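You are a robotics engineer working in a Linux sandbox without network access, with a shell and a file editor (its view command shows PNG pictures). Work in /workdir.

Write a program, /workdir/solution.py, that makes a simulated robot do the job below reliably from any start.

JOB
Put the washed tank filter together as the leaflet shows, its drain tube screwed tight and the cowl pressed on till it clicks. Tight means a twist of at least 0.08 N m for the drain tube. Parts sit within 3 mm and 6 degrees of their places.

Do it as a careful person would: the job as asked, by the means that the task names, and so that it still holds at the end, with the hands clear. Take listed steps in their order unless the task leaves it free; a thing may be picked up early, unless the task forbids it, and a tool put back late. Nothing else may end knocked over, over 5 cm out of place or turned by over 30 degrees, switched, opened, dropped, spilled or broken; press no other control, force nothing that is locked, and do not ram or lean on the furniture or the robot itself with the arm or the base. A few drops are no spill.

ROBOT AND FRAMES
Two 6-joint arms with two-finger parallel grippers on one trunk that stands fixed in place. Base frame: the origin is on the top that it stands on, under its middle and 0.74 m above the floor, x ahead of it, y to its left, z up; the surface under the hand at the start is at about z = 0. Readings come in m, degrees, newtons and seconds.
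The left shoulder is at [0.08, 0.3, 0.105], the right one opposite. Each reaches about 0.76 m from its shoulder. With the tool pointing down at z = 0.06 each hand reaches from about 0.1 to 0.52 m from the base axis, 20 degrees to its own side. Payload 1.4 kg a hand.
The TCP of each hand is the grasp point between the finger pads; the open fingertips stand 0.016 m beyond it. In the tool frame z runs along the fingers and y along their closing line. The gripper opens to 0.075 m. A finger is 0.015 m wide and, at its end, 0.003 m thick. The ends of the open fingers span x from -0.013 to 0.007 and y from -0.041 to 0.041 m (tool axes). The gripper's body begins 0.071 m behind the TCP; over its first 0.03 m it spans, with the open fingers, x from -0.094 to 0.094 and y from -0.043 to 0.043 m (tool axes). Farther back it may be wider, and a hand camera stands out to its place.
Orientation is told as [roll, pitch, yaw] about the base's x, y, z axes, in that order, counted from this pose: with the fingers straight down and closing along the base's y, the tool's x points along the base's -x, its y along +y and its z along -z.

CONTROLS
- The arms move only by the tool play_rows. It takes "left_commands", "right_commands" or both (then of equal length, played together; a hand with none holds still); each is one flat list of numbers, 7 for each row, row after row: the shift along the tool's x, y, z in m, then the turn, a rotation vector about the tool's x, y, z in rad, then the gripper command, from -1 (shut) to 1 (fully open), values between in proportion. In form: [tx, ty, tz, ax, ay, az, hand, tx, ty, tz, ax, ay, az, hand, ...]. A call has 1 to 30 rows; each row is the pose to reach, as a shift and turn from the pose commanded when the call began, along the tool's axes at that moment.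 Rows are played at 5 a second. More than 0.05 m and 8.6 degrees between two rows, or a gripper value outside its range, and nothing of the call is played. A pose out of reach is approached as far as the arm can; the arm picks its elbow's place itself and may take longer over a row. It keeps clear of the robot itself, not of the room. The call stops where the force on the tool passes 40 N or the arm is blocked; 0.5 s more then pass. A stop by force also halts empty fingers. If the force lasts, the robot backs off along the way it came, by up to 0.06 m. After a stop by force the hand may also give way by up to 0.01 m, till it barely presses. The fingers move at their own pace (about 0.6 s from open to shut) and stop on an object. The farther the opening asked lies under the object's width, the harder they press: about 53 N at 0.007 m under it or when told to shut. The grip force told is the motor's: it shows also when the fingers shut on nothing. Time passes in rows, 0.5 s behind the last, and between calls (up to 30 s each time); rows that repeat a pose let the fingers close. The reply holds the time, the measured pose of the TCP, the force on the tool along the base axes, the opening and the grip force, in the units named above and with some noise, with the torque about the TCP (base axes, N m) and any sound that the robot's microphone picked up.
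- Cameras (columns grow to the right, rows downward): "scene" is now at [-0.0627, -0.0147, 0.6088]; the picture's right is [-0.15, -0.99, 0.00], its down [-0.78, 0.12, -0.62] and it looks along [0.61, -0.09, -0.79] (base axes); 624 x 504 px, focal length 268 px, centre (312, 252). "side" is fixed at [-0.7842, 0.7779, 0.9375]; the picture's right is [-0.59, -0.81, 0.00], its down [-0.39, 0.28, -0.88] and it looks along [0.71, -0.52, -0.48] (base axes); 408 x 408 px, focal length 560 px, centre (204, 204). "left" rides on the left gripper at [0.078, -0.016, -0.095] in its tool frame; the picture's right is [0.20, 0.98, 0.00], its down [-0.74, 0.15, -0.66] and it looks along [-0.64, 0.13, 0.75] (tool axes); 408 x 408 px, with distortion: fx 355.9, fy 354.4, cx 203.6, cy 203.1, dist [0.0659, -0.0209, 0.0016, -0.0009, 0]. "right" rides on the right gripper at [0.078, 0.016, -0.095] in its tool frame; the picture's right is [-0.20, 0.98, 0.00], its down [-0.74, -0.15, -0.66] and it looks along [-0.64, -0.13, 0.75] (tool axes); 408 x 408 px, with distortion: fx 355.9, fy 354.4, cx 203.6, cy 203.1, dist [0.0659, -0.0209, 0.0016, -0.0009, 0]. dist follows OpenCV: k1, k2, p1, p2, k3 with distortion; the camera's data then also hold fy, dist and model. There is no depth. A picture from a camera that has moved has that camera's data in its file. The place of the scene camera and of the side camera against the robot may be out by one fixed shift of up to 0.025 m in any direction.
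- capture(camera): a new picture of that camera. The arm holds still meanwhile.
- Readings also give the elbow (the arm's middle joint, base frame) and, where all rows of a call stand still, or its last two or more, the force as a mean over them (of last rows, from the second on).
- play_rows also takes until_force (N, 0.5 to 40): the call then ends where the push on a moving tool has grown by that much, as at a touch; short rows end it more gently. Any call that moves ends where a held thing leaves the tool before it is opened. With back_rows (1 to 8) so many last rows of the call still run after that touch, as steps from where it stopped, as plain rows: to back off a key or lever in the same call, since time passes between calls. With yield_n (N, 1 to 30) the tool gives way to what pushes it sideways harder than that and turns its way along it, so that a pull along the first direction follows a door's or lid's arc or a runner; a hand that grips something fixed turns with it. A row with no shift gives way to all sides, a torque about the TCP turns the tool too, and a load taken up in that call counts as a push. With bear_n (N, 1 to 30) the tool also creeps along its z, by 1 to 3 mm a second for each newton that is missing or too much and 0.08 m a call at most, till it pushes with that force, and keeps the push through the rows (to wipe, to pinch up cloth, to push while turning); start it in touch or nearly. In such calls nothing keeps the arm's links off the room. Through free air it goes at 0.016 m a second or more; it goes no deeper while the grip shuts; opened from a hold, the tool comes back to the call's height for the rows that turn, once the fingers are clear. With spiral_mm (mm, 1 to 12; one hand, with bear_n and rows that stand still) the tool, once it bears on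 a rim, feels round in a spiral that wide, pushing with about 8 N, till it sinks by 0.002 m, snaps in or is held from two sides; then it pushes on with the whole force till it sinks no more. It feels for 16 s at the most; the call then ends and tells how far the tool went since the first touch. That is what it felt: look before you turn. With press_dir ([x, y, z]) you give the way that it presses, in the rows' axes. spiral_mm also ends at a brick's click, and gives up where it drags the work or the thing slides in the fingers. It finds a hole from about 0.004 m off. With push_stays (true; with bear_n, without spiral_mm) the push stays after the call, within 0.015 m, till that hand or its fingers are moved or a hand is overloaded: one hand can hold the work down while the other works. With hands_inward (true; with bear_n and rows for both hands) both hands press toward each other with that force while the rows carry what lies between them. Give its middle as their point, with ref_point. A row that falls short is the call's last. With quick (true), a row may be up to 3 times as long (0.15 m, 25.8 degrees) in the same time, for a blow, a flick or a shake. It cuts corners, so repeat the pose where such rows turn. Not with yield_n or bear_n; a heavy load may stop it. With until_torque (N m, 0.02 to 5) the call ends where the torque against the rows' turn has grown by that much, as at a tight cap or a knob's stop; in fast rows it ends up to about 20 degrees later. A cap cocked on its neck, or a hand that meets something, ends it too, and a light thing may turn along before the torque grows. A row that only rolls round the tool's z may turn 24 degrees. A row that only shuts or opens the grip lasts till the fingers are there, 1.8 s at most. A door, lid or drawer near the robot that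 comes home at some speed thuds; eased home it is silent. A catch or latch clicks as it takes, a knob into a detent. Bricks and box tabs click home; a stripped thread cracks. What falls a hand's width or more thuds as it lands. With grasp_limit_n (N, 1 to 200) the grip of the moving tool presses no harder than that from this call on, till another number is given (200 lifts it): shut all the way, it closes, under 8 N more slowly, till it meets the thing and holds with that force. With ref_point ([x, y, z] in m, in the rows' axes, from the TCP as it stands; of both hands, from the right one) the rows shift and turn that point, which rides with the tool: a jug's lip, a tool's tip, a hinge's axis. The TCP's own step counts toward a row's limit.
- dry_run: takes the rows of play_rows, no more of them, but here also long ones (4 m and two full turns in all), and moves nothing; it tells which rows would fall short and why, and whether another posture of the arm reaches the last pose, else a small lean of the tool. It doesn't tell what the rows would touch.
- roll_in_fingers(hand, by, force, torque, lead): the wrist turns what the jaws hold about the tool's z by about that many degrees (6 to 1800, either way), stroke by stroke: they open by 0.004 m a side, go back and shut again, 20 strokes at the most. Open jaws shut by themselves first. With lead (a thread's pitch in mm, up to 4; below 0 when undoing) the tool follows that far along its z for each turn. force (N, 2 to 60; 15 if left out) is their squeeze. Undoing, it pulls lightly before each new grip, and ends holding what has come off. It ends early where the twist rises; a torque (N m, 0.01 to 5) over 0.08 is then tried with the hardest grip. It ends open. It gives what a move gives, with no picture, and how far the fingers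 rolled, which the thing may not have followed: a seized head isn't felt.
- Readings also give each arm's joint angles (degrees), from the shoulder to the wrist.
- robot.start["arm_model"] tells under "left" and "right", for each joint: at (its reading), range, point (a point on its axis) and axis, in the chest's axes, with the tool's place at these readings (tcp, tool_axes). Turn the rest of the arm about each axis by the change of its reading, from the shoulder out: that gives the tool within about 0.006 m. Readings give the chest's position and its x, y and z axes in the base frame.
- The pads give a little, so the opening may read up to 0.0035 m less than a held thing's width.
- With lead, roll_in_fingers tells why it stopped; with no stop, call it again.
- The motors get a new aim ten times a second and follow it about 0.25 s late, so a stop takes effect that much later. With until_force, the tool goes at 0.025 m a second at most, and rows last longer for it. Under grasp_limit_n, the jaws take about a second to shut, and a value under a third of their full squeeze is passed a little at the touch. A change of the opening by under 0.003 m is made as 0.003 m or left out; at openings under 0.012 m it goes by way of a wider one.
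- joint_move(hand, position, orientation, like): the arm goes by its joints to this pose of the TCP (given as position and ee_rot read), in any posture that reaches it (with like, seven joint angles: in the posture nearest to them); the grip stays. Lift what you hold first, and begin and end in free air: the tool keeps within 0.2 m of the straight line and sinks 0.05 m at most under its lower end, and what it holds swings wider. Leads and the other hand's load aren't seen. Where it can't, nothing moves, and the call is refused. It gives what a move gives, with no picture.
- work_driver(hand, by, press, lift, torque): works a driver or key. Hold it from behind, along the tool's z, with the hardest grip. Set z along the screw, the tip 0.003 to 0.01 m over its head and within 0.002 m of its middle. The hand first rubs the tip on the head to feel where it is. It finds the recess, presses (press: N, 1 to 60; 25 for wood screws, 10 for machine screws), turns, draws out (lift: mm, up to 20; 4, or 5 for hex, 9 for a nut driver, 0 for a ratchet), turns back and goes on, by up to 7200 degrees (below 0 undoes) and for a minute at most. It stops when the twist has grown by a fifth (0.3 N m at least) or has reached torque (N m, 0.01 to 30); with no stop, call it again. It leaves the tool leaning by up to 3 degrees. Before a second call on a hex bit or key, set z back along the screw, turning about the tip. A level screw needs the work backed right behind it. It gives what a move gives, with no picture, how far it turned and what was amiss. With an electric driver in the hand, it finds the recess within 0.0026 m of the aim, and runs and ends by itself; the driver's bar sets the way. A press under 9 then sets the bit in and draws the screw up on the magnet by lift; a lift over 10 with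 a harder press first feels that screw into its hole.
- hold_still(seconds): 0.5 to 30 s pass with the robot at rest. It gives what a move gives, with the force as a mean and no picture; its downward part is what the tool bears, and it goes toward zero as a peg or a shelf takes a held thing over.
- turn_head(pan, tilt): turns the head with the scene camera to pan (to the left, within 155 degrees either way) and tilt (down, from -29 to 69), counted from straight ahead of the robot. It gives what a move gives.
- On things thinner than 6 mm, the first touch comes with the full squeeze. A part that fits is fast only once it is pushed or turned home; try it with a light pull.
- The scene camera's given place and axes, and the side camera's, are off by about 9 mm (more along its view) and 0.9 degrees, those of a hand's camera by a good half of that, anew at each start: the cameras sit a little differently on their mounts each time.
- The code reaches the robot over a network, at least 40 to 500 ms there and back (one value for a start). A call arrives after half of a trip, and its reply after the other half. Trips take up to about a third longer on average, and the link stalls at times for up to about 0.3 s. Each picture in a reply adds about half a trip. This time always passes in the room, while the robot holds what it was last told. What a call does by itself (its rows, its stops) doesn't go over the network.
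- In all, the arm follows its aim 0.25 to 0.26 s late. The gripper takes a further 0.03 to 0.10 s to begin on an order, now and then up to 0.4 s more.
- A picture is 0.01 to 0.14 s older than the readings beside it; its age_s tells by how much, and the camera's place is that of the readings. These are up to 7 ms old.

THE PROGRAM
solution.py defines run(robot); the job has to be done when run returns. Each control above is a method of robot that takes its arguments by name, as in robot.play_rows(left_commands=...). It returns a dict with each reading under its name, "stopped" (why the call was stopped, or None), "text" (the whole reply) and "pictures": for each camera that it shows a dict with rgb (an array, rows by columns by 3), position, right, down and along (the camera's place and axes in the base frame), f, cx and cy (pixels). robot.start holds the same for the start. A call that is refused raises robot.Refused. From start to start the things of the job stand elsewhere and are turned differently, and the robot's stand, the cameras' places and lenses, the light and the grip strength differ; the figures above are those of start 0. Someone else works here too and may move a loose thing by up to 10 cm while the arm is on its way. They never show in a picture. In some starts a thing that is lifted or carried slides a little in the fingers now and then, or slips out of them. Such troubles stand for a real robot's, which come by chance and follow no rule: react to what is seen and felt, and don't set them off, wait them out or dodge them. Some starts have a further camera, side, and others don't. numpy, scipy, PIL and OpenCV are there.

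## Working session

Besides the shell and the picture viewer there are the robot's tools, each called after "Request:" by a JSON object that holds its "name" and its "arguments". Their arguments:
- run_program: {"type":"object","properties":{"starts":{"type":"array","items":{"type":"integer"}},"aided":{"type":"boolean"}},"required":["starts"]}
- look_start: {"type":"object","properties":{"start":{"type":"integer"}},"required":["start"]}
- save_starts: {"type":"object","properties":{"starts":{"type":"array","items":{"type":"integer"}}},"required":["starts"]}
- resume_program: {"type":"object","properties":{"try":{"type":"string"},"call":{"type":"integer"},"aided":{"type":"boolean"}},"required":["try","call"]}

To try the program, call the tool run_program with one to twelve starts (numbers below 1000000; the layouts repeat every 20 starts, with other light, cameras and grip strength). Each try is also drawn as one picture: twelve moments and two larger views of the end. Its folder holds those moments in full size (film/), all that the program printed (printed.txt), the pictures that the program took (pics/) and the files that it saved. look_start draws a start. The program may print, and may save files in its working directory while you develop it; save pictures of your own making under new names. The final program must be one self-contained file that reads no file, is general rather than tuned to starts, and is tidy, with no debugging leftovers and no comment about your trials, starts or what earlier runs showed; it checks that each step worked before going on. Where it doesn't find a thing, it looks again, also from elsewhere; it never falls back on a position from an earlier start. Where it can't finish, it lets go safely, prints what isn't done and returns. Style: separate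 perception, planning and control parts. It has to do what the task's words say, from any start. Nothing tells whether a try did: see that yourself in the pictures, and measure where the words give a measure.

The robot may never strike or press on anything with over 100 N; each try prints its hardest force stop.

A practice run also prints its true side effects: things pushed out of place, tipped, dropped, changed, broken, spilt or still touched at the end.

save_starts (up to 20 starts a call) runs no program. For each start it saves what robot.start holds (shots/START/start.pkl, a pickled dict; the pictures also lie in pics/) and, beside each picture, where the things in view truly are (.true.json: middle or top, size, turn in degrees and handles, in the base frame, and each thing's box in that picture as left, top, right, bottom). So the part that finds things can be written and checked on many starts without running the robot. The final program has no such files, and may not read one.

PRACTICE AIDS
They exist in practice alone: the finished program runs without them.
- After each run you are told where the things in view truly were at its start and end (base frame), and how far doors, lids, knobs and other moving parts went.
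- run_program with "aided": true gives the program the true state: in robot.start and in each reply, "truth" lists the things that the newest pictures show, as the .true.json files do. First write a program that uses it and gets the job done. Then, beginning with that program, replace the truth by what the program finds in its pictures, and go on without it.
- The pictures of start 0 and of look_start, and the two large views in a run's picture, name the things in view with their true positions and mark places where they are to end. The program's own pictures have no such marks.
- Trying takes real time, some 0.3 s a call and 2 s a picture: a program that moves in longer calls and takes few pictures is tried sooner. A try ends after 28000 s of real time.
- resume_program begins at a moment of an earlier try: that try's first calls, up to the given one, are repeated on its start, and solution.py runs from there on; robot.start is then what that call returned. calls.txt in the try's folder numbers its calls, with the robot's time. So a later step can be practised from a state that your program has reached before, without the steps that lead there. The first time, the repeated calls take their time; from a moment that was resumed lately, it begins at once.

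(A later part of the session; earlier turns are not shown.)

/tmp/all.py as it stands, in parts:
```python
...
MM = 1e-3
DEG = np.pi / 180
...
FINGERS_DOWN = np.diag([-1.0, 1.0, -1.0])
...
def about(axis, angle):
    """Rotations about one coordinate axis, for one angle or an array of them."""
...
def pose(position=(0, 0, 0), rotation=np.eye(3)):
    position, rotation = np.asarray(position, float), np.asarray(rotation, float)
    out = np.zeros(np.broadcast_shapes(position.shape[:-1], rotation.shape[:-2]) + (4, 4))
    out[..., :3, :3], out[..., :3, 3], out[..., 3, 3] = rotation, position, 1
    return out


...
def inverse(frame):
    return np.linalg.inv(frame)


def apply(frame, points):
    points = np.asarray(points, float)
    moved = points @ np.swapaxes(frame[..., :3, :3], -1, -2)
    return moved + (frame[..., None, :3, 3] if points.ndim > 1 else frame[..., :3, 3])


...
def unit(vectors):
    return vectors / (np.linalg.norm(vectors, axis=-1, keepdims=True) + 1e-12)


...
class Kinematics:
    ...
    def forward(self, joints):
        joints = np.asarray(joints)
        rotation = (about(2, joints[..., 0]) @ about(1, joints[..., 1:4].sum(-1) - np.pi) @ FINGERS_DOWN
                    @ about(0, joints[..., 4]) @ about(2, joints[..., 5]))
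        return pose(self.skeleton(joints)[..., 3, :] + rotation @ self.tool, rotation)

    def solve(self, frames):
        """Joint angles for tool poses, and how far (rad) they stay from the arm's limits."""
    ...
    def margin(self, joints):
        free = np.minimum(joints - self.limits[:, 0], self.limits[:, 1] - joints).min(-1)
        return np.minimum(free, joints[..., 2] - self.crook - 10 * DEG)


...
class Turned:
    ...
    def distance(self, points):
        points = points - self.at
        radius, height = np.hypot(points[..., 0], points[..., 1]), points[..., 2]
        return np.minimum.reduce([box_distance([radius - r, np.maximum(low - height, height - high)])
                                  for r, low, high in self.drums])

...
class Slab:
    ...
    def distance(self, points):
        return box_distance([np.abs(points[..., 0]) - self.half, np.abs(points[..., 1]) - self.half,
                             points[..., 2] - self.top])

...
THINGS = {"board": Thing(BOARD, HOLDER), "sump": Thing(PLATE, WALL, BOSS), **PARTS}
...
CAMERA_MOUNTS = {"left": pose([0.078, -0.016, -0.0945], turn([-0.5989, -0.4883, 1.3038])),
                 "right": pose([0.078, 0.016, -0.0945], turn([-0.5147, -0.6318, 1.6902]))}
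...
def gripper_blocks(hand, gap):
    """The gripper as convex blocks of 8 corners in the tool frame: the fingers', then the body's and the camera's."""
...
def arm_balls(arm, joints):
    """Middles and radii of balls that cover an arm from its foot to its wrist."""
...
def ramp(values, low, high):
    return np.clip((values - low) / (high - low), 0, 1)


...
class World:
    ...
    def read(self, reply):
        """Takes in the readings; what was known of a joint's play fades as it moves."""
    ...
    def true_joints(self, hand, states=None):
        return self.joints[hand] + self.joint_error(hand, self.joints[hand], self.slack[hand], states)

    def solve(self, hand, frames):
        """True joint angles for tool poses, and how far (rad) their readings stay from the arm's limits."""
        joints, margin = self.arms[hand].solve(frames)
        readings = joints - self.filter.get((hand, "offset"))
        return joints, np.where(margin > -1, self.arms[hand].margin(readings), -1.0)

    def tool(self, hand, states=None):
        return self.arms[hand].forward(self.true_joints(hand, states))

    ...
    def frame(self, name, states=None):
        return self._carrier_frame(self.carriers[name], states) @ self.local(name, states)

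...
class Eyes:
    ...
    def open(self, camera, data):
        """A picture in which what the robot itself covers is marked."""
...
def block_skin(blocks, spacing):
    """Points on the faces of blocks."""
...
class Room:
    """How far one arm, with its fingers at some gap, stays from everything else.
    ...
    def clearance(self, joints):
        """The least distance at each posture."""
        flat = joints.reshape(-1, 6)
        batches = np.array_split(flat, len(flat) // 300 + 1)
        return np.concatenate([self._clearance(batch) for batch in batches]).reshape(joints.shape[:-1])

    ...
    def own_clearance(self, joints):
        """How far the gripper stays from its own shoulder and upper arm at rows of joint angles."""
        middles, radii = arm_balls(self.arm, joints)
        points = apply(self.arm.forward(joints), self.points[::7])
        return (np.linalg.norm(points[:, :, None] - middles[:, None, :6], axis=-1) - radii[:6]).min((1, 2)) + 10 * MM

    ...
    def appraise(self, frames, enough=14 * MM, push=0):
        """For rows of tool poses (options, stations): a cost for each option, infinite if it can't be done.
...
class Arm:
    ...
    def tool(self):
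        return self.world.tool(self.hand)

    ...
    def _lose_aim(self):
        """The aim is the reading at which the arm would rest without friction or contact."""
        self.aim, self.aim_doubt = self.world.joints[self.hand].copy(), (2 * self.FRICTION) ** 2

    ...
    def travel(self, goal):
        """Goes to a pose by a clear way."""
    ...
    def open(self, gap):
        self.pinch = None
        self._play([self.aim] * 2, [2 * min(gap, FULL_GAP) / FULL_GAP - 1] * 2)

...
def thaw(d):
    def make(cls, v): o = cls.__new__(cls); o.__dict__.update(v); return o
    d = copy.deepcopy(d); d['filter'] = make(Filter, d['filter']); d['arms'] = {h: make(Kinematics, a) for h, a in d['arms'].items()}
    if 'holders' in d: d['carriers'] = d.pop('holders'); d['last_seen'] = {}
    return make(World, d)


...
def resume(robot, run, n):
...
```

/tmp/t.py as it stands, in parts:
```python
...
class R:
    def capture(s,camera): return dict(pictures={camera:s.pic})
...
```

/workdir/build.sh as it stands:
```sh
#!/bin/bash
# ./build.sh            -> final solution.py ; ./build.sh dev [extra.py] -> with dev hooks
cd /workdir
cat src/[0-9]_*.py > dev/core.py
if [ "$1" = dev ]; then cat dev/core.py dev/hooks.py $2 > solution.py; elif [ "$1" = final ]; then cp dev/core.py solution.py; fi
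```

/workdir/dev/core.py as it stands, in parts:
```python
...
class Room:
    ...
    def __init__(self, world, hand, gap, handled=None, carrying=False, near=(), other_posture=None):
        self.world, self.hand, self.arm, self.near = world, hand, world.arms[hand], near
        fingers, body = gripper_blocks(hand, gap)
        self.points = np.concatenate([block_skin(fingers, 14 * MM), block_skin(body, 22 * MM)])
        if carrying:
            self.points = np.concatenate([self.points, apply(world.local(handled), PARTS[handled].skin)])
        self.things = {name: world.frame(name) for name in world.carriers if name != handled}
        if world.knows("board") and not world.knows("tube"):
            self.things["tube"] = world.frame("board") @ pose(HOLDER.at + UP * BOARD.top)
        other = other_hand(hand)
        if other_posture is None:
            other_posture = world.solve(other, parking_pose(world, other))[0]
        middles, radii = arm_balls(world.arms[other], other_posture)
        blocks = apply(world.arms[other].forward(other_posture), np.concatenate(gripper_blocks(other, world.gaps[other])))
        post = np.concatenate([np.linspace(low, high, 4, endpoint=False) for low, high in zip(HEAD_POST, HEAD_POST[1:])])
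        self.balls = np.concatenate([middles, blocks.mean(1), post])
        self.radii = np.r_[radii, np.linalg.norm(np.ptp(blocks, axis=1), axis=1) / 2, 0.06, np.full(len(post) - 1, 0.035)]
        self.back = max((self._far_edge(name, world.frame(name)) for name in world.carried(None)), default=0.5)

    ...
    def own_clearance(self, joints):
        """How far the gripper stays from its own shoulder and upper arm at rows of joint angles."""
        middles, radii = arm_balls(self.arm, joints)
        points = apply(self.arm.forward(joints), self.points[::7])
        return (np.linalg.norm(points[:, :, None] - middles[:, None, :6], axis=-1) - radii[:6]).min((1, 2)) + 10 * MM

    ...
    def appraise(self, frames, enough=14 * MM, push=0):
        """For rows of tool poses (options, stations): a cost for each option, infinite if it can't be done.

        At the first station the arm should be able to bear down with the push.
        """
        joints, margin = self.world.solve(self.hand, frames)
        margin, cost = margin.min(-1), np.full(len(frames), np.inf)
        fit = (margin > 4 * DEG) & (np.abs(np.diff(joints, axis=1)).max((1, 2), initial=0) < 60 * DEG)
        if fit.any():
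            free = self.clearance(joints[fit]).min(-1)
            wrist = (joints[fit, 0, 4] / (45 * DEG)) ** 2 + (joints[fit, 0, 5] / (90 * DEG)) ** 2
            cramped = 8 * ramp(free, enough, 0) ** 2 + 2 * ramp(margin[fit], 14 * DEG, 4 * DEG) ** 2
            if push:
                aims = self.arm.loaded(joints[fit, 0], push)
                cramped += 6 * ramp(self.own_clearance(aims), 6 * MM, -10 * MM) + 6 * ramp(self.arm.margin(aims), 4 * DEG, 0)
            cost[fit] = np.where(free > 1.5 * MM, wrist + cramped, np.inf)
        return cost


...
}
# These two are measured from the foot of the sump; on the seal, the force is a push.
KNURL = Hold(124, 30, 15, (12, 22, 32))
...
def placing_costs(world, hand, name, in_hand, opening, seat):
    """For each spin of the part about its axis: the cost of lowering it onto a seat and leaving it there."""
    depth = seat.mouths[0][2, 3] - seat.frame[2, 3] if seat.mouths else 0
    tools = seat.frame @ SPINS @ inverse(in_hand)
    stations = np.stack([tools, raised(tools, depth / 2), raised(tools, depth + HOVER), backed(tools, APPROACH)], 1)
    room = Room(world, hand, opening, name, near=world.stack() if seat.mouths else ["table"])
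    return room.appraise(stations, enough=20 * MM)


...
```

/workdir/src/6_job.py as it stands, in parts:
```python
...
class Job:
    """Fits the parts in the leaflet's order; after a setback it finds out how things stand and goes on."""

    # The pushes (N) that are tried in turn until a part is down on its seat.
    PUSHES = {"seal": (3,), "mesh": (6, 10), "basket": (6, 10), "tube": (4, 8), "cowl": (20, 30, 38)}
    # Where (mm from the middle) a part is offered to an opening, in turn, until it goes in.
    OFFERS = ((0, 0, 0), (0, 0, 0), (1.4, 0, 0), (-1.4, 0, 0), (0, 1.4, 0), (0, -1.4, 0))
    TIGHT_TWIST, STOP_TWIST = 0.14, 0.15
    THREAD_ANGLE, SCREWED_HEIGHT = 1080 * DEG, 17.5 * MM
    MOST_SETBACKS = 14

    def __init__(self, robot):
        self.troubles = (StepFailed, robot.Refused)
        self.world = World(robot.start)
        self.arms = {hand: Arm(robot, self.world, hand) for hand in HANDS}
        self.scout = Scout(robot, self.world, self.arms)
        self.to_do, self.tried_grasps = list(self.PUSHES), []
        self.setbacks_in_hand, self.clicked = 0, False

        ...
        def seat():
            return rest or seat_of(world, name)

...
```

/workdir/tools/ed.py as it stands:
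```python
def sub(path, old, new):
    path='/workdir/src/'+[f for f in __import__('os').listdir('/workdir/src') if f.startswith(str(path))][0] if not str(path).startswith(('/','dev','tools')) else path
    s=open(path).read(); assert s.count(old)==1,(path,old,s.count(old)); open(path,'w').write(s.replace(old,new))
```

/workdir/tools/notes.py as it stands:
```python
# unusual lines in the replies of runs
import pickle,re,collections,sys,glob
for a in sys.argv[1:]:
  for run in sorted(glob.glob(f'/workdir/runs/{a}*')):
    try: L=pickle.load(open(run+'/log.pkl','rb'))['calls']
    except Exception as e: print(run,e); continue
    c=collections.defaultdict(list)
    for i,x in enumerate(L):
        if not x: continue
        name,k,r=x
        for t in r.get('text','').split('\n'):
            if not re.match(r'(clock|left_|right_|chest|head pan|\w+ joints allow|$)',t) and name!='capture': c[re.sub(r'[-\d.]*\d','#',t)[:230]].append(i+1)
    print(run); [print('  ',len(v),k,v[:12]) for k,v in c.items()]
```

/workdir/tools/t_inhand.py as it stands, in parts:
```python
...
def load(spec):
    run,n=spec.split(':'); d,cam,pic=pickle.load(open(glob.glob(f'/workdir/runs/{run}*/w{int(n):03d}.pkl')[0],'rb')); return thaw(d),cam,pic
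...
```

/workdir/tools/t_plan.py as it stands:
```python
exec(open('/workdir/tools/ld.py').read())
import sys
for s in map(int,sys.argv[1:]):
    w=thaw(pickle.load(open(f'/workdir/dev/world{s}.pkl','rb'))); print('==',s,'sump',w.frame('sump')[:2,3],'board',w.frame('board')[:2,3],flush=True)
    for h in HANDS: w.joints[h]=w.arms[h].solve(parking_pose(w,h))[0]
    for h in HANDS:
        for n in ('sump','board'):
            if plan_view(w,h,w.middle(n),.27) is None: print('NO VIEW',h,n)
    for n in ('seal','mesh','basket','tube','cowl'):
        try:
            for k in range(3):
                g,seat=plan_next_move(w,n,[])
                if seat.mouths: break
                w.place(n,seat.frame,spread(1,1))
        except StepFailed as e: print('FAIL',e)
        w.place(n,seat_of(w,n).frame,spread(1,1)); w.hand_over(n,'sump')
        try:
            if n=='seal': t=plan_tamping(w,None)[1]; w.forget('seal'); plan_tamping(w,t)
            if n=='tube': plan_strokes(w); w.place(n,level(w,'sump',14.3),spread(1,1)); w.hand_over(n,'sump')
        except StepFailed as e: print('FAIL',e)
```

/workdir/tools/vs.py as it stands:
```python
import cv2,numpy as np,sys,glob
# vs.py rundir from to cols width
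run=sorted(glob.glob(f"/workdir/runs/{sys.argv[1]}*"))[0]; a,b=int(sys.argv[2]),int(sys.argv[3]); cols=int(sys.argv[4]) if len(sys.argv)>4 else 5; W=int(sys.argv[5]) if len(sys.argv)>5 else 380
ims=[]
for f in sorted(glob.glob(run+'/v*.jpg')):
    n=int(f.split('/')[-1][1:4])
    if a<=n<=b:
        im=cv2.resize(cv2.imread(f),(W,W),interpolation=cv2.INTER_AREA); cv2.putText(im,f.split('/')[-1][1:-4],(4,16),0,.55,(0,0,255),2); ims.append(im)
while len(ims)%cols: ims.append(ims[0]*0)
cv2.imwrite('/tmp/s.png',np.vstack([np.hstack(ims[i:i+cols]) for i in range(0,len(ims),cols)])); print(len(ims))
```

```bash
cd /workdir && cp -r src /tmp/src_before026 && cat > /tmp/e.py <<'E'
exec(open('/workdir/tools/ed.py').read())
sub(4,'''        if carrying:
            self.points =''','''        self.extremes = np.concatenate([body.reshape(-1, 3), self.points[::11]])
        if carrying:
            self.points =''')
sub(4,"points = apply(self.arm.forward(joints), self.points[::7])\n        return (np.linalg.norm(points[:, :, None] - middles[:, None, :6], axis=-1) - radii[:6]).min((1, 2)) + 10 * MM",
"points = apply(self.arm.forward(joints), self.extremes)\n        return (np.linalg.norm(points[:, :, None] - middles[:, None, :6], axis=-1) - radii[:6]).min((1, 2)) + 14 * MM")
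sub(4,"cramped += 6 * ramp(self.own_clearance(aims), 6 * MM, -10 * MM) + 6 * ramp(self.arm.margin(aims), 4 * DEG, 0)",
"cramped += np.maximum(0, 3 - self.own_clearance(aims) / (2 * MM)) + np.maximum(0, 4 - self.arm.margin(aims) / DEG)")
sub(4,"# These two are measured","""# The pushes (N) that are tried in turn until a part is down on its seat; the parts are in the leaflet's order.
PUSHES = {"seal": (3,), "mesh": (6, 10), "basket": (6, 10), "tube": (4, 8), "cowl": (20, 30, 38)}
# These two are measured""")
sub(4,"return room.appraise(stations, enough=20 * MM)","return room.appraise(stations, enough=20 * MM, push=PUSHES[name][-1] if seat.mouths else 0)")
sub(6,'''    # The pushes (N) that are tried in turn until a part is down on its seat.
    PUSHES = {"seal": (3,), "mesh": (6, 10), "basket": (6, 10), "tube": (4, 8), "cowl": (20, 30, 38)}
''','')
s=open('/workdir/src/6_job.py').read().replace('self.PUSHES','PUSHES'); open('/workdir/src/6_job.py','w').write(s)
E
python3 /tmp/e.py && ./build.sh dev && time python3 tools/t_plan.py 1 7 12 0 2 3 2>&1 | cut -c1-170
```

```text
== 1 sump [0.15 0.18] board [ 0.16 -0.03]
GRASP seal upright left cost 4.0 tilt 5 h 5 q [-78.  13. 112.  50.   0.   4.] home 2.1s
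TAMP left tilt 0 q [-46. -14. 138.  57.  -0. -22.]
TAMP left tilt 0 q [-64. -18. 140.  58.  -0.  48.]
GRASP mesh upright left cost 0.7 tilt 12 h 32 q [-68.  30.  82.  56.   0.   0.] home 1.3s
GRASP basket upright left cost 1.8 tilt 22 h 44 q [-83.  16. 100.  42.  -1.  -3.] home 0.6s
GRASP tube lying right cost 3.6 tilt 90 h 110 q [ 86.  20. 103.  44.  12. -31.] home 0.4s
STROKES left tilt 22 angle 112 q [-53. -39. 128.  69.  -2.  -4.]
GRASP cowl upright right cost 3.9 tilt 35 h 6 q [ 70. -16. 145.  15.   1.   2.] home 0.7s
== 7 sump [0.35 0.14] board [ 0.36 -0.08]
GRASP seal upright left cost 3.8 tilt 5 h 5 q [-49.  36.  77.  62.  -2. -29.] home 1.7s
TAMP left tilt 0 q [-29.  26.  93.  61.  -0.   3.]
TAMP left tilt 0 q [-21.  19. 102.  58.  -0. -69.]
GRASP mesh upright left cost 2.4 tilt 32 h 32 q [-50.  49.  54.  45.   2.   3.] home 0.7s
GRASP basket upright left cost 2.0 tilt 22 h 44 q [-60.  43.  60.  56.  -1.  -2.] home 0.5s
GRASP tube lying right cost 8.6 tilt 50 h 106 q [ 59.  25. 111.  28.  36. -86.] home 0.4s
STROKES left tilt 12 angle 112 q [-29.  12.  88.  68.   1.   3.]
GRASP cowl upright left cost 2.1 tilt 25 h 6 q [-52.  35.  81.  39.  -1.  -3.] home 0.6s
== 12 sump [0.31 0.14] board [ 0.31 -0.07]
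GRASP seal upright left cost 3.6 tilt 5 h 5 q [-55.  30.  87.  57.   0.   1.] home 2.3s
TAMP left tilt 0 q [-33.  18. 105.  58.  -0.  -1.]
TAMP left tilt 0 q [-41.  11. 113.  56.  -0.  71.]
GRASP mesh upright left cost 1.9 tilt 22 h 32 q [-57.  48.  54.  57.  -1.  -2.] home 1.0s
GRASP basket upright left cost 1.9 tilt 22 h 44 q [-65.  32.  77.  49.   0.   1.] home 0.6s
GRASP tube lying left cost 14.0 tilt 90 h 30 q [-48.  34.  82.  63.   3.  28.] REST [180.   329.14  10.17] axis [-0.   -1.    0.05] 8.6s
GRASP tube lying left cost 1.5 tilt 60 h 106 q [-63.   6. 134.  62. -18.  21.] home 0.3s
STROKES left tilt 12 angle 112 q [-33.   3.  98.  67.  -0.  -1.]
GRASP cowl upright left cost 1.9 tilt 25 h 6 q [-56.  26.  96.  33.  -1.  -1.] home 0.7s
== 0 sump [0.34 0.15] board [ 0.34 -0.08]
GRASP seal upright left cost 3.7 tilt 5 h 5 q [-53.  37.  76.  62.   2.  18.] home 1.9s
TAMP left tilt 0 q [-29.  23.  98.  60.  -0.   3.]
TAMP left tilt 0 q [-21.  16. 106.  57.  -0. -69.]
GRASP mesh upright left cost 2.4 tilt 32 h 32 q [-51.  43.  65.  41.   8.  13.] home 0.8s
GRASP basket upright left cost 2.0 tilt 22 h 44 q [-62.  37.  69.  52.   0.   0.] home 0.6s
GRASP tube upright left cost 2.0 tilt 32 h 101 q [-43.  22.  82.  44.   1.   1.] home 0.3s
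STROKES left tilt 12 angle 112 q [-29.   8.  92.  67.   1.   3.]
GRASP cowl upright left cost 2.0 tilt 25 h 6 q [-53.  32.  87.  36.  -0.  -1.] home 0.6s
== 2 sump [0.29 0.12] board [ 0.29 -0.09]
GRASP seal upright left cost 3.5 tilt 5 h 5 q [-59.  32.  85.  58.   0.   5.] home 2.2s
TAMP left tilt 0 q [-38.  17. 106.  57.  -0.   2.]
TAMP left tilt 0 q [-30.  10. 114.  56.  -0. -70.]
GRASP mesh upright left cost 1.9 tilt 22 h 32 q [-57.  48.  54.  57.   1.   3.] home 1.0s
GRASP basket upright left cost 1.9 tilt 22 h 44 q [-68.  34.  73.  50.  -1.  -2.] home 0.6s
GRASP tube upright left cost 1.9 tilt 32 h 101 q [-49.  14.  92.  42.  -2.  -3.] home 0.3s
STROKES left tilt 12 angle 112 q [-38.   2.  99.  67.   0.   2.]
GRASP cowl upright left cost 1.9 tilt 25 h 6 q [-59.  27.  94.  34.   1.   3.] home 0.7s
== 3 sump [0.31 0.15] board [ 0.31 -0.06]
GRASP seal upright left cost 3.6 tilt 5 h 5 q [-54.  29.  89.  57.   0.   1.] home 2.1s
TAMP left tilt 0 q [-32.  17. 106.  58.  -0.   0.]
TAMP left tilt 0 q [-24.  10. 114.  56.  -0. -72.]
GRASP mesh upright left cost 1.9 tilt 22 h 32 q [-54.  44.  60.  54.  -1.  -3.] home 1.0s
GRASP basket upright left cost 1.7 tilt 12 h 44 q [-64.  43.  57.  67.  -0.  -0.] home 0.6s
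GRASP tube upright left cost 1.9 tilt 32 h 101 q [-44.  13.  93.  42.   0.   1.] home 0.3s
STROKES left tilt 12 angle 112 q [-32.   2.  99.  67.   0.   0.]
GRASP cowl upright left cost 1.9 tilt 25 h 6 q [-55.  24.  98.  33.  -1.  -2.] home 0.8s
real	0m28.837s
user	0m38.736s
sys	0m1.897s
```

Request:
{"name": "run_program", "arguments": {"starts": [40,42,43,44,46,51,55,57,61,47,52,59]}}

```text
start 40: the program ran to its end; ended at 444 s after 281 calls; force stops 0; side effects: none; picture: runs/026_start40/film.png
truly, at the start (base frame, m): 
truly, at the end (base frame, m): 
#244 == #244 nip -> 0.30000000000000004
#281 The tank filter is together.
#281 == end #281 looks 89  706s
basket [-0.2, 0.4, 52.0] cowl [1.2, -0.5, 140.6] mesh [1.0, 0.0, 22.0] tube [-1.1, 0.3, 16.4]

start 42: the program ran to its end; ended at 556 s after 295 calls; force stops 1, the hardest at 40 N; side effects: none; picture: runs/026_start42/film.png
truly, at the start (base frame, m): 
truly, at the end (base frame, m): 
#262 == #262 nip -> 0.36
#295 The tank filter is together.
#295 == end #295 looks 90  804s
basket [0.5, -0.5, 53.1] cowl [0.9, -0.2, 141.4] mesh [-1.7, 0.2, 24.2] tube [-1.0, 0.6, 15.3]

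start 43: the program ran to its end; ended at 529 s after 311 calls; force stops 0; side effects: none; picture: runs/026_start43/film.png
truly, at the start (base frame, m): 
truly, at the end (base frame, m): 
#108 Setback: the basket is not where it was
#276 == #276 nip -> 0.39
#311 The tank filter is together.
#311 == end #311 looks 96  761s
basket [-0.3, 0.4, 51.8] cowl [1.8, -0.6, 140.3] mesh [-0.8, 0.3, 22.3] tube [-1.4, 0.4, 16.3]

start 44: the program ran to its end; ended at 528 s after 323 calls; force stops 0; side effects: none; picture: runs/026_start44/film.png
truly, at the start (base frame, m): 
truly, at the end (base frame, m): 
#113 Setback: the basket is not where it was
#289 == #289 nip -> 0.22
#323 The tank filter is together.
#323 == end #323 looks 96  790s
basket [0.5, 0.2, 52.0] cowl [1.4, -0.3, 140.6] mesh [-0.9, 0.7, 22.6] tube [-0.6, 0.3, 16.5]

start 46: the program ran to its end; ended at 515 s after 317 calls; force stops 0; side effects: none; picture: runs/026_start46/film.png
truly, at the start (base frame, m): 
truly, at the end (base frame, m): 
#262 == #262 nip -> 0.27
#268 Setback: the cowl is not where it was
#317 The tank filter is together.
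#317 == end #317 looks 96  756s
basket [-0.3, 0.4, 52.0] cowl [1.2, -0.3, 140.5] mesh [0.8, -0.1, 21.8] tube [-0.3, 0.2, 14.5]

start 51: the program ran to its end; ended at 472 s after 314 calls; force stops 0; side effects: none; picture: runs/026_start51/film.png
truly, at the start (base frame, m): 
truly, at the end (base frame, m): 
#14 Setback: the seal is not where it was
#277 == #277 nip -> 0.18
#314 The tank filter is together.
#314 == end #314 looks 96  727s
basket [-0.2, 0.3, 51.5] cowl [1.4, -0.2, 140.0] mesh [0.7, 0.3, 22.4] tube [-0.5, 0.5, 14.0]

start 55: the program ran to its end; ended at 421 s after 283 calls; force stops 0; side effects: none; picture: runs/026_start55/film.png
truly, at the start (base frame, m): 
truly, at the end (base frame, m): 
#247 == #247 nip -> 0.4
#283 The tank filter is together.
#283 == end #283 looks 88  695s
basket [0.1, -0.1, 52.3] cowl [1.2, 0.4, 140.6] mesh [-0.6, 0.3, 23.6] tube [-1.1, 0.6, 16.8]

start 57: the program ran to its end; ended at 492 s after 307 calls; force stops 0; side effects: none; picture: runs/026_start57/film.png
truly, at the start (base frame, m): sump seal middle [0.267, -0.027, 0.013], turned 92.0 degrees; mesh filter middle [0.372, -0.125, 0.043], turned 92.0 degrees; crumb basket middle [0.271, -0.129, 0.034], turned 92.0 degrees; drain tube middle [0.376, -0.011, 0.077], turned 92.0 degrees; tube cowl middle [0.32, -0.07, 0.021], turned 92.0 degrees; filter sump middle [0.325, 0.13, 0.014], turned -90.0 degrees; blue filter board middle [0.32, -0.075, 0.014], turned -88.0 degrees; leaflet middle [0.599, 0.083, 0.133], turned -92.0 degrees; wash jet middle [0.326, 0.6, 0.023], turned 90.0 degrees; wash jet middle [0.264, 0.6, 0.023], turned 90.0 degrees; blue jet board middle [0.295, 0.63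, 0.01], turned -90.0 degrees; wash jet middle [0.202, 0.6, 0.023], turned 90.0 degrees; flush cap middle [0.388, 0.66, 0.017], turned 90.0 degrees; wash jet middle [0.326, 0.66, 0.023], turned 90.0 degrees; drive jet middle [0.264, 0.66, 0.023], turned 90.0 degrees; drive jet middle [0.202, 0.66, 0.023], turned 90.0 degrees
truly, at the end (base frame, m): 
#21 Setback: the seal can't be put in as it is held
#25 Setback: the seal can't be put in as it is held
#271 == #271 nip -> 0.23
#307 The tank filter is together.
#307 == end #307 looks 100  769s
basket [-0.8, -0.1, 52.0] cowl [1.4, -0.4, 140.5] mesh [-0.5, 0.4, 23.2] tube [-0.5, 0.3, 14.5]

start 61: the program ran to its end; ended at 433 s after 259 calls; force stops 0; side effects: tf tube is still touched; picture: runs/026_start61/film.png
truly, at the start (base frame, m): 
truly, at the end (base frame, m): 
#154 Setback: the tube is not where it was
#184 Setback: the tube is not where it was
#190 Setback: there is no place to put the tube down
#196 Setback: there is no place to put the tube down
#202 Setback: there is no place to put the tube down
#208 Setback: there is no place to put the tube down
#214 Setback: there is no place to put the tube down
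#220 Setback: there is no place to put the tube down
#226 Setback: there is no place to put the tube down
#232 Setback: there is no place to put the tube down
#238 Setback: there is no place to put the tube down
#244 Setback: there is no place to put the tube down
#250 Setback: there is no place to put the tube down
#256 Setback: there is no place to put the tube down
#258 Setback: there is no place to put the tube down
#259 Not done: the tube, the cowl.
#259 == end #259 looks 85  666s
basket [-0.3, 2.1, 52.5] mesh [-1.5, 0.5, 23.7]

start 47: the program ran to its end; ended at 871 s after 382 calls; force stops 0; side effects: none; picture: runs/026_start47/film.png
truly, at the start (base frame, m): 
truly, at the end (base frame, m): 
#105 Setback: the basket is not where it was
#167 Setback: the part slipped out of the fingers
#219 Setback: the part slipped out of the fingers
#265 Setback: the left arm was at the end of its reach
#272 Setback: the left arm was at the end of its reach
#275 Setback: the left arm was at the end of its reach
#283 Setback: the left arm was at the end of its reach
#309 Setback: the left arm was at the end of its reach
#322 Setback: the left arm was at the end of its reach
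#325 Setback: the left arm was at the end of its reach
#333 Setback: the left arm was at the end of its reach
#357 Setback: the left arm was at the end of its reach
#371 Setback: the left arm was at the end of its reach
#378 Setback: the left arm was at the end of its reach
#380 Setback: the left arm was at the end of its reach
#382 Not done: the tube, the cowl.
#382 == end #382 looks 127  964s
basket [-2.0, 0.5, 51.9] mesh [-2.3, 0.6, 22.5]

start 52: the program ran to its end; ended at 478 s after 316 calls; force stops 0; side effects: none; picture: runs/026_start52/film.png
truly, at the start (base frame, m): 
truly, at the end (base frame, m): 
#156 Setback: the tube is not where it was
#281 == #281 nip -> 0.3
#316 The tank filter is together.
#316 == end #316 looks 104  759s
basket [-0.9, 0.8, 52.0] cowl [1.8, 0.2, 140.5] mesh [0.4, -0.0, 22.5] tube [-0.2, 0.2, 14.4]

start 59: the program ran to its end; ended at 544 s after 342 calls; force stops 0; side effects: none; picture: runs/026_start59/film.png
truly, at the start (base frame, m): 
truly, at the end (base frame, m): 
#74 Setback: the mesh is not where it was
#307 == #307 nip -> 0.34
#342 The tank filter is together.
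#342 == end #342 looks 105  821s
basket [0.3, -0.3, 51.9] cowl [1.5, 0.4, 140.3] mesh [-1.3, 0.8, 22.8] tube [-0.5, 0.9, 14.1]
```

```bash
cd /workdir && cat tools/p.sh; W=200 tools/p.sh 026_start61 145 192
```

```text
#!/bin/bash
# p.sh RUN from to [nolook]
d=$(ls -d /workdir/runs/$1* | head -1); f=$(ls $d/trace.txt $d/printed.txt 2>/dev/null | tail -1)
awk -v a=$2 -v b=$3 '{ if (match($0,/#[0-9]+/)) n=substr($0,RSTART+1,RLENGTH-1)+0; if (n>=a && n<=b) print }' $f | { if [ -n "$4" ]; then grep -v ' look '; else cat; fi; } | sed 's/ \/ right_mean.*//; s/  */ /g; s/\[ /[/g; s/ \]/]/g' | cut -c1-${W:-200}
 #149 right settle(8) at [171.7 60.87 38.11] miss [0.81 3.07 4.76 0.93 -0.49 -0.06] F [-0.2, -6.5, 4.6] Tz 0.12 gap 46.9 0.1
 #150 look right corr [1.16 0.81 0.35]: board q0.81 n142 s2 | tube q0.76 n222 s4 | sump q0.61 n146 s2 | mesh q0.74 n19 s1
 mesh on sump [-0.38 1.13 23.05] axis [-0.2 -0.95] 
 #151 right grasp(1) at [176.72 65.61 38.46] F [0.2, 2.2, 6.7] Tz -0.08 gap 29.3 32.5
 #152 look right corr [1.24 -0.08 0.1]: board q0.76 n147 s7 | tube q0.09 n189 s4 | sump q0.58 n129 s1 | mesh q0.84 n18 s0
 mesh on sump [-0.38 1.14 23.05] axis [-0.22 -0.95] 
 tube on sump [37.85 -219.72 17.] axis [-0.43 0.9 0.06] in hand [114.53 9.24 10.01] axis [-1. 0.01 0.02]
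 #153 right move(1) at [177.67 59.34 60.12] miss [-0.29 -6.19 -13.44 -2.68 0.6 0.01] F [0.5, 2.7, 0.8] Tz -0.02 gap 29.3 32.4
 #154 look right corr [-1.12 0.16 -0.45]: board q0.73 n146 s14 | tube q0.15 n190 s5 | sump q0.55 n127 s1 | mesh q0.83 n22 s0
 mesh on sump [-0.36 1.17 23.01] axis [-0.21 -0.93] 
 tube on sump [36.57 -226.73 42.69] axis [-0.43 0.9 0.02] in hand [114.62 9.19 9.94] axis [-1. 0.01 0.03]
Setback: the tube is not where it was
== #154 recover (384s)
 #155 right move(1) at [176.2 56.55 84.8] miss [-0.35 -2.95 -9.86 -1.8 0.37 0.04] F [0.9, 2.1, 1.0] Tz 0.03 gap 29.1 32.8
 #157 right travel(2) at [254.74 -340.11 190.79] miss [-0.79 1.47 0.79 -0.34 0.2 0.19] F [-2.7, -0.1, -5.6] Tz -0.04 gap 29.1 31.8
 #158 look scene corr None: basket!(0.72) q0.85 n115 s1 | board q0.94 n138 s0 | sump q0.55 n147 s0 | mesh q0.30 n55 s0 | cowl q0.85 n48 s0
 #159 left travel(1) at [140.85 200.24 148.9] miss [-0.67 0.5 0.95 -0.03 -0.18 0.33] F [-2.0, 0.4, -3.8] Tz 0.08 gap 73.8 0.0
 #160 look left corr [-0.17 -0.33 -0.06]: basket q0.87 n222 s2 | board q0.87 n85 s2 | sump q0.62 n189 s4 | mesh q0.64 n74 s3
 basket on sump [-0.73 2.44 52.24] axis [-0.02 0.09] 
 mesh on sump [-0.39 1.38 22.41] axis [-0.15 -0.43] 
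 tube on sump [-23.07 -490.91 133.61] axis [0.9 -0.18 0.4] in hand [114.59 9.19 9.97] axis [-1. 0.01 0.03]
== #160 fit tube (400s)
== #160 put tube (400s)
 #161 left travel(1) at [257.39 339.57 189.79] miss [1.86 -2.01 -0.21 0.13 0.05 -0.29] F [2.2, -0.2, 2.1] Tz -0.01 gap 73.8 0.0
 #163 right travel(2) at [185.86 167.3 238.8] miss [-2.42 -0.38 -0.66 -0.61 -0.11 0.42] F [-1.2, -5.8, -2.2] Tz -0.01 gap 29.1 31.6
 #164 look scene corr None: basket q0.86 n66 s0 | board q0.92 n61 s0 | sump q0.54 n116 s0 | cowl q0.85 n48 s0 | mesh q0.21 n38 s0
 #165 look right corr [0. 0. 0.]: 
 tube on sump [-3.06 0.9 124.4] axis [-0.11 0.61] in hand [114.59 9.19 9.97] axis [-1. 0.01 0.03]
== #165 enter tube (415s)
 #166 right move(1) at [187.81 169.41 174.81] miss [-0.47 1.81 0.36 -0.01 -0.05 -0.18] F [-0.2, -0.4, -2.6] Tz -0.01 gap 29.1 32.0
 #167 look right corr [0. 0. 0.]: 
 tube on sump [-1.06 4.25 60.59] axis [-0.05 0.01] in hand [114.59 9.19 9.97] axis [-1. 0.01 0.03]
 #175 right settle(8) at [185.88 168.47 173.59] miss [-2.4 0.87 1.64 0.33 -0.2 0.31] F [2.5, 4.8, -1.5] Tz 0.07 gap 29.0 31.9
 #176 look right corr [-0. -0. 0.01]: tube!(0.00) q0.43 n67 s7
 tube on sump [-3.99 -18.91 46.76] axis [-0.6 -0.53] in hand [126.53 5.69 -13.04] axis [-1. 0.02 0.02]
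 #182 right settle(6) at [190.55 190.96 184.36] miss [0.05 0.02 -0.05 -0.03 -0.05 -0.07] F [-0.4, -1.3, -2.2] Tz -0.05 gap 29.0 31.7
 #183 right move(1) at [189.46 192.44 176.78] miss [-1.05 1.51 3.87 0.66 -0.2 0.33] F [-0.7, -1.2, 0.6] Tz 0.02 gap 29.0 31.9
 #184 look right corr [0. 0. 0.]: tube q0.24 n68 s4
 tube on sump [-1.3 5.35 49.98] axis [-0.19 -0.66] in hand [126.53 5.69 -13.04] axis [-1. 0.02 0.02]
Setback: the tube is not where it was
== #184 recover (471s)
 #185 right move(1) at [189.29 191.67 254.21] miss [-0.17 -0.77 2.17 0.54 -0.11 0.08] F [3.5, 3.8, 1.3] Tz 0.04 gap 29.0 31.7
 #187 right travel(2) at [253.92 -340.82 190.95] miss [-1.61 0.76 0.95 0.54 -0.06 -0.36] F [-0.9, -0.3, 0.3] Tz 0.02 gap 29.0 31.5
 #188 look scene corr None: basket q0.82 n115 s2 | board q0.93 n138 s0 | sump q0.55 n147 s0 | mesh q0.33 n58 s0 | cowl q0.82 n48 s0
 #189 left travel(1) at [141.52 201.14 148.76] miss [-0.55 1.02 0.41 -0.14 0.2 -0.05] F [0.6, 0.5, 0.2] Tz 0.02 gap 73.8 0.1
 #190 look left corr [-0.08 0.54 0.08]: basket q0.85 n224 s1 | board q0.88 n87 s3 | sump q0.62 n191 s3 | mesh!(0.50) q0.68 n81 s1
 basket on sump [-0.66 2.22 52.38] axis [0.02 0.07] 
 mesh on sump [-1.22 0.43 23.42] axis [0.15 0.25] 
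 tube on sump [-43.69 -489. 149.56] axis [0.9 -0.18 0.4] in hand [126.51 5.7 -13.03] axis [-1. 0.02 0.02]
== #190 fit tube (496s)
Setback: there is no place to put the tube down
== #190 recover (496s)
 #191 left open(1) at [141.45 201.78 148.83] F [1.8, 0.8, 0.6] Tz -0.02 gap 73.8 0.1
 #192 left move(1) at [131.37 207.6 180.71] miss [0.05 -0.01 -0.44 -0.02 0.1 0.18] F [-1.1, -1.4, 1.9] Tz 0.04 gap 73.8 0.0
```

View /workdir/runs/026_start61/film.png

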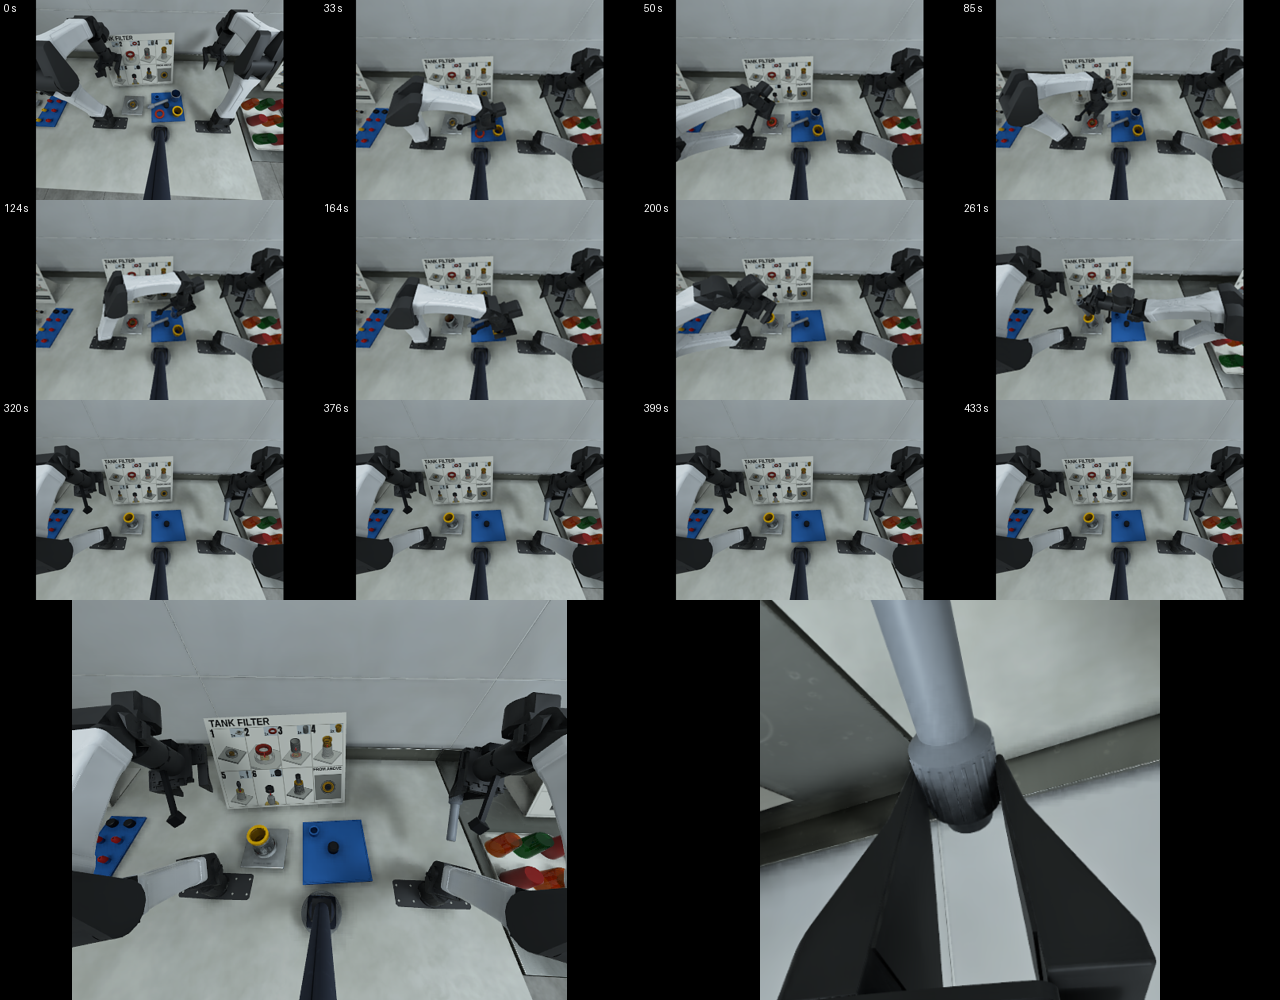

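```bash
cd /workdir; W=200 tools/p.sh 026_start61 128 149 | grep -v 'on sump'; python3 tools/vs.py 026_start61 138 154 3 420
```

```text
 #128 left move(1) at [157.95 193.51 162.27] miss [0.36 -0.26 0.02 -0.1 -0.23 -0.] F [-2.4, -0.2, -2.5] Tz 0.07 gap 73.8 0.1
 #129 look left corr [-0.21 -0.27 -0.23]: basket q0.89 n228 s0 | board q0.88 n91 s1 | tube q0.80 n92 s1 | mesh q0.73 n73 s0 | sump q0.68 n54 s0
== #129 fit tube (316s)
 #130 look scene corr None: board q0.93 n133 s0 | sump q0.49 n137 s0 | basket q0.83 n31 s0 | tube q0.71 n95 s0 | cowl q0.76 n48 s0 | mesh q0.36 n29 s0
GRASP tube lying right cost 5.9 tilt 90 h 110 q [79. 25. 95. 52. 5. -37.] home 0.3s
 #131 left travel(1) at [256.23 341.4 190.] miss [0.7 -0.18 0. -0.04 -0.09 -0.] F [0.7, 1.5, 1.3] Tz -0.01 gap 73.8 0.1
 #132 right travel(1) at [141.8 -99.88 152.] miss [-1.09 -1.21 0.12 0.13 0.05 -0.31] F [-2.3, -4.1, -4.8] Tz -0.08 gap 75.0 0.0
 #133 look right corr [-2.01 -3.5 -2.28]: board q0.89 n175 s1 | basket q0.77 n36 s2 | tube q0.61 n127 s2 | cowl q0.76 n83 s0 | sump q0.57 n73 s1 | mesh q0.55 n20 s1
 #134 right travel(1) at [148.86 93.04 139.36] miss [0.5 2.98 1.8 0.38 -0.29 0.25] F [-0.7, -4.5, -1.5] Tz 0.07 gap 75.0 0.0
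 #135 look right corr [-1.19 0.25 -5.26]: basket q0.84 n189 s3 | sump q0.58 n229 s1 | mesh!(0.51) q0.66 n88 s1 | tube q0.63 n22 s1
 #136 right open(1) at [147.37 93.1 134.11] F [-0.1, 0.7, 0.5] Tz 0.03 gap 46.9 0.1
 #137 right travel(1) at [164.29 49.05 87.14] miss [-0.78 -1.86 -0.61 -0.46 0.29 0.07] F [-0.8, -1.8, -0.6] Tz 0.0 gap 46.9 0.2
 #138 look right corr [-0.17 0.18 -0.62]: board q0.81 n128 s3 | sump q0.56 n157 s5 | tube q0.69 n149 s2 | mesh q0.82 n33 s1
 #139 right move(1) at [169.46 55.26 48.21] miss [0.13 -0.7 1.01 0.15 -0.15 -0.24] F [1.3, 8.3, 1.5] Tz -0.06 gap 46.9 0.0
 #140 look right corr [3.65 -0.71 -0.94]: board q0.79 n158 s10 | tube q0.73 n212 s9 | sump q0.61 n141 s1 | mesh q0.78 n21 s0
 #141 right move(1) at [171.57 61.29 38.87] miss [0.68 3.49 5.53 1.21 -0.13 0.13] F [-0.5, -3.6, 1.0] Tz 0.02 gap 46.9 0.1
 #149 right settle(8) at [171.7 60.87 38.11] miss [0.81 3.07 4.76 0.93 -0.49 -0.06] F [-0.2, -6.5, 4.6] Tz 0.12 gap 46.9 0.1
6
```

View /tmp/s.png

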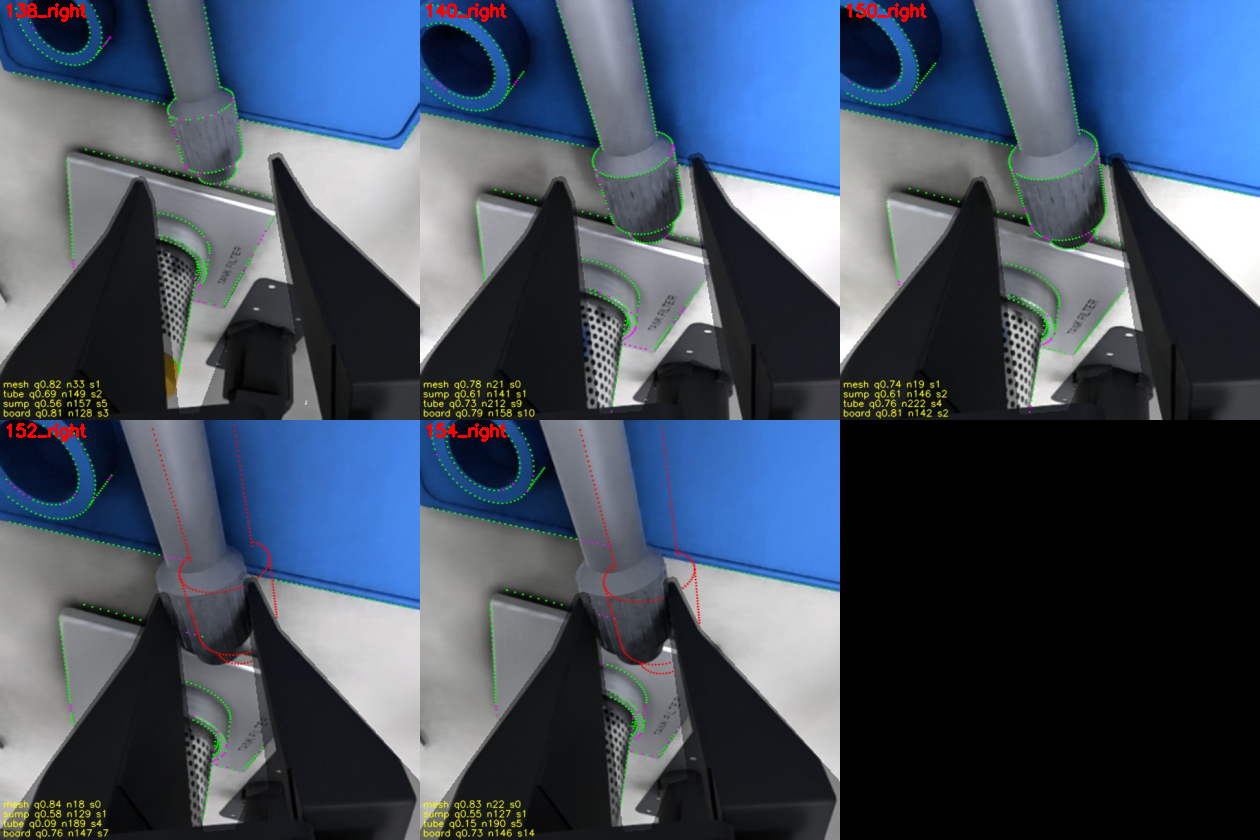

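```bash
cd /workdir && cat > tools/t_clear.py <<'E'
# t_clear.py run n hand : clearances of the hand's blocks at look n
exec(open('/workdir/tools/ld.py').read())
import sys,glob
run=glob.glob('/workdir/runs/%s*'%sys.argv[1])[0]
for n in sys.argv[3:]:
    w,cam,pic=pickle.load(open(run+'/w%03d.pkl'%int(n),'rb')); w=thaw(w); h=sys.argv[2]
    T=w.tool(h); print('#',n,'tool',T[:3,3]*1e3,'x',T[:3,0],'z',T[:3,2],'q',(w.true_joints(h)/DEG).round(),'gap',w.gaps[h])
    f,b=gripper_blocks(h,w.gaps[h]); pts=np.concatenate([block_skin(f,4*MM),block_skin(b,4*MM)]); P=apply(T,pts)
    room=Room(w,h,w.gaps[h],'tube',near=['table'])
    print('  room',room.clearance(w.true_joints(h)[None])*1e3,'table',P[:,2].min()*1e3)
    for name in w.carriers:
        for k,s in enumerate(THINGS[name].shapes):
            d=s.distance(apply(inverse(w.frame(name)),P)); i=d.argmin()
            if d[i]<.03: print('  ',name,k,'%.1f'%(d[i]*1e3),'tool pt',pts[i]*1e3,'at',P[i]*1e3)
    m,r=arm_balls(w.arms[h],w.true_joints(h)); print('  post',(np.linalg.norm(m[:,None]-room.balls[-12:],axis=-1)-r[:,None]-room.radii[-12:]).min()*1e3)
    print('  sump',w.frame('sump')[:3,3]*1e3)
E
python3 tools/t_clear.py 026_start61 right 140 150 152; python3 tools/notes.py 026_start61 026_start47 026_start42 | cut -c1-220
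```

```text
# 140 tool [169.46  55.26  48.21] x [ 0.42 -0.9  -0.06] z [ 0.11  0.12 -0.99] q [ 79.  24.  93.  55.   5. -36.] gap 0.0469
  room [17.44] table 27.49614490454589
   board 0 19.3 tool pt [ 6.   26.25 16.6 ] at [150.21  41.09  27.5 ]
   basket 0 17.0 tool pt [-78.   -48.85 -55.67] at [174.35 139.07 115.45]
   mesh 0 24.2 tool pt [-72.   -47.05 -51.  ] at [175.78 133.47 110.19]
   tube 0 9.7 tool pt [-5.4  23.45 16.6 ] at [147.91  52.55  28.64]
  post 75.77281377005654
  sump [181.3  179.25   0.12]
# 150 tool [171.7   60.87  38.11] x [ 0.43 -0.9  -0.07] z [ 0.12  0.13 -0.98] q [ 79.  25.  94.  52.   5. -36.] gap 0.0469
  room [7.46] table 17.09001283211711
   board 0 8.9 tool pt [ 6.   26.25 16.6 ] at [152.62  46.91  17.09]
   basket 0 7.5 tool pt [-81.   -49.75 -58.  ] at [175.13 146.56 109.14]
   mesh 0 14.6 tool pt [-75.   -47.95 -53.33] at [176.61 141.03 103.82]
   tube 0 5.5 tool pt [-7.94 23.45 13.76] at [148.87  60.25  21.36]
  post 75.71947510245656
  sump [181.27 179.44   0.07]
# 152 tool [176.72  65.61  38.46] x [ 0.42 -0.9  -0.09] z [ 0.13  0.15 -0.98] q [ 78.  25.  94.  51.   5. -37.] gap 0.0293
  room [8.62] table 18.545813063114892
   board 0 10.4 tool pt [ 6.   17.45 16.6 ] at [165.69  55.71  18.55]
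   basket 0 8.6 tool pt [-81.   -40.95 -58.  ] at [171.93 146.26 109.69]
   mesh 0 15.6 tool pt [-75.   -39.15 -53.33] at [173.44 140.84 104.27]
   tube 0 -9.8 tool pt [-1.97 14.65 13.76] at [164.48  63.59  22.53]
  post 77.94319815772685
  sump [181.29 179.59   0.06]
/workdir/runs/026_start61
/workdir/runs/026_start47
   2 stopped in row # (right hand): the held thing left the tool; the commanded pose is now the measured one [167, 219]
   12 left hand out of reach, approached as far as the arm can: row # (row #: the arm would meet the robot's body; short by # m and # degrees) [266, 273, 276, 284, 310, 324, 326, 335, 359, 372, 379, 381]
/workdir/runs/026_start42
   173 stops so far: #, the hardest at # N [51, 52, 53, 54, 55, 57, 59, 60, 61, 62, 63, 64]
   1 stopped in row # (left hand): the force on the tool passed its limit at # N (the readings are from after the stop); the commanded pose is now the measured one [51]
   1 stopped in row # (left hand): the torque grew by the amount asked; the commanded pose is now the measured one [252]
   1 heard: snap [289]
```

```bash
cd /workdir && sed -n 148,153p runs/026_start61/calls.txt | cut -c1-120; ls runs/026_start61/pics | head -8; cat > dev/x5.py <<'E'
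def _run(robot):
    w,cam,pic=pickle.load(open('/workdir/runs/026_start61/w150.pkl','rb'))
    job=resume(robot,'026_start61',129); job.world.__dict__.update(vars(thaw(w))); w=job.world
    w.read(robot.start); job.arms['left']._lose_aim()
    for c in ('scene','side'):
        try: cv2.imwrite('x_%s.png'%c, robot.capture(camera=c)['pictures'][c]['rgb'][:,:,::-1].copy())
        except Exception as e: print(e)
    spot=np.array([.178,.145,.105]); mount=CAMERA_MOUNTS['left']
    for k,eye in enumerate(([.36,.23,.13],[.33,.30,.15],[.37,.15,.14])):
        best=None
        for pitch in range(60,200,4):
          for yaw in range(-180,180,6):
            R=about(2,yaw*DEG)@about(1,(pitch-180)*DEG)@FINGERS_DOWN
            T=pose(np.array(eye)-R@mount[:3,3],R); C=T@mount
            q,m=w.solve('left',T); a=np.arccos(unit(spot-C[:3,3])@C[:3,2])
            if m>5*DEG and a<24*DEG:
                room=Room(w,'left',.075,other_posture=w.true_joints('right')) if 'room' not in dir() else room
                c=room.clearance(q[None])[0]
                if c>.015 and (best is None or a<best[0]): best=(a,T)
        print('view',k,None if best is None else best[0]/DEG)
        if best:
            job.arms['left'].travel(best[1]); cv2.imwrite('x_left%d.png'%k, robot.capture(camera='left')['pictures']['left']['rgb'][:,:,::-1].copy())
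E
./build.sh dev dev/x5.py
```

```text
148 230.3 s play_rows
149 231.5 s play_rows
150 231.8 s capture
151 234.2 s play_rows
152 234.4 s capture
153 237.0 s play_rows
000_left.json
000_left.png
000_right.json
000_right.png
000_scene.json
000_scene.png
000_side.json
000_side.png
```

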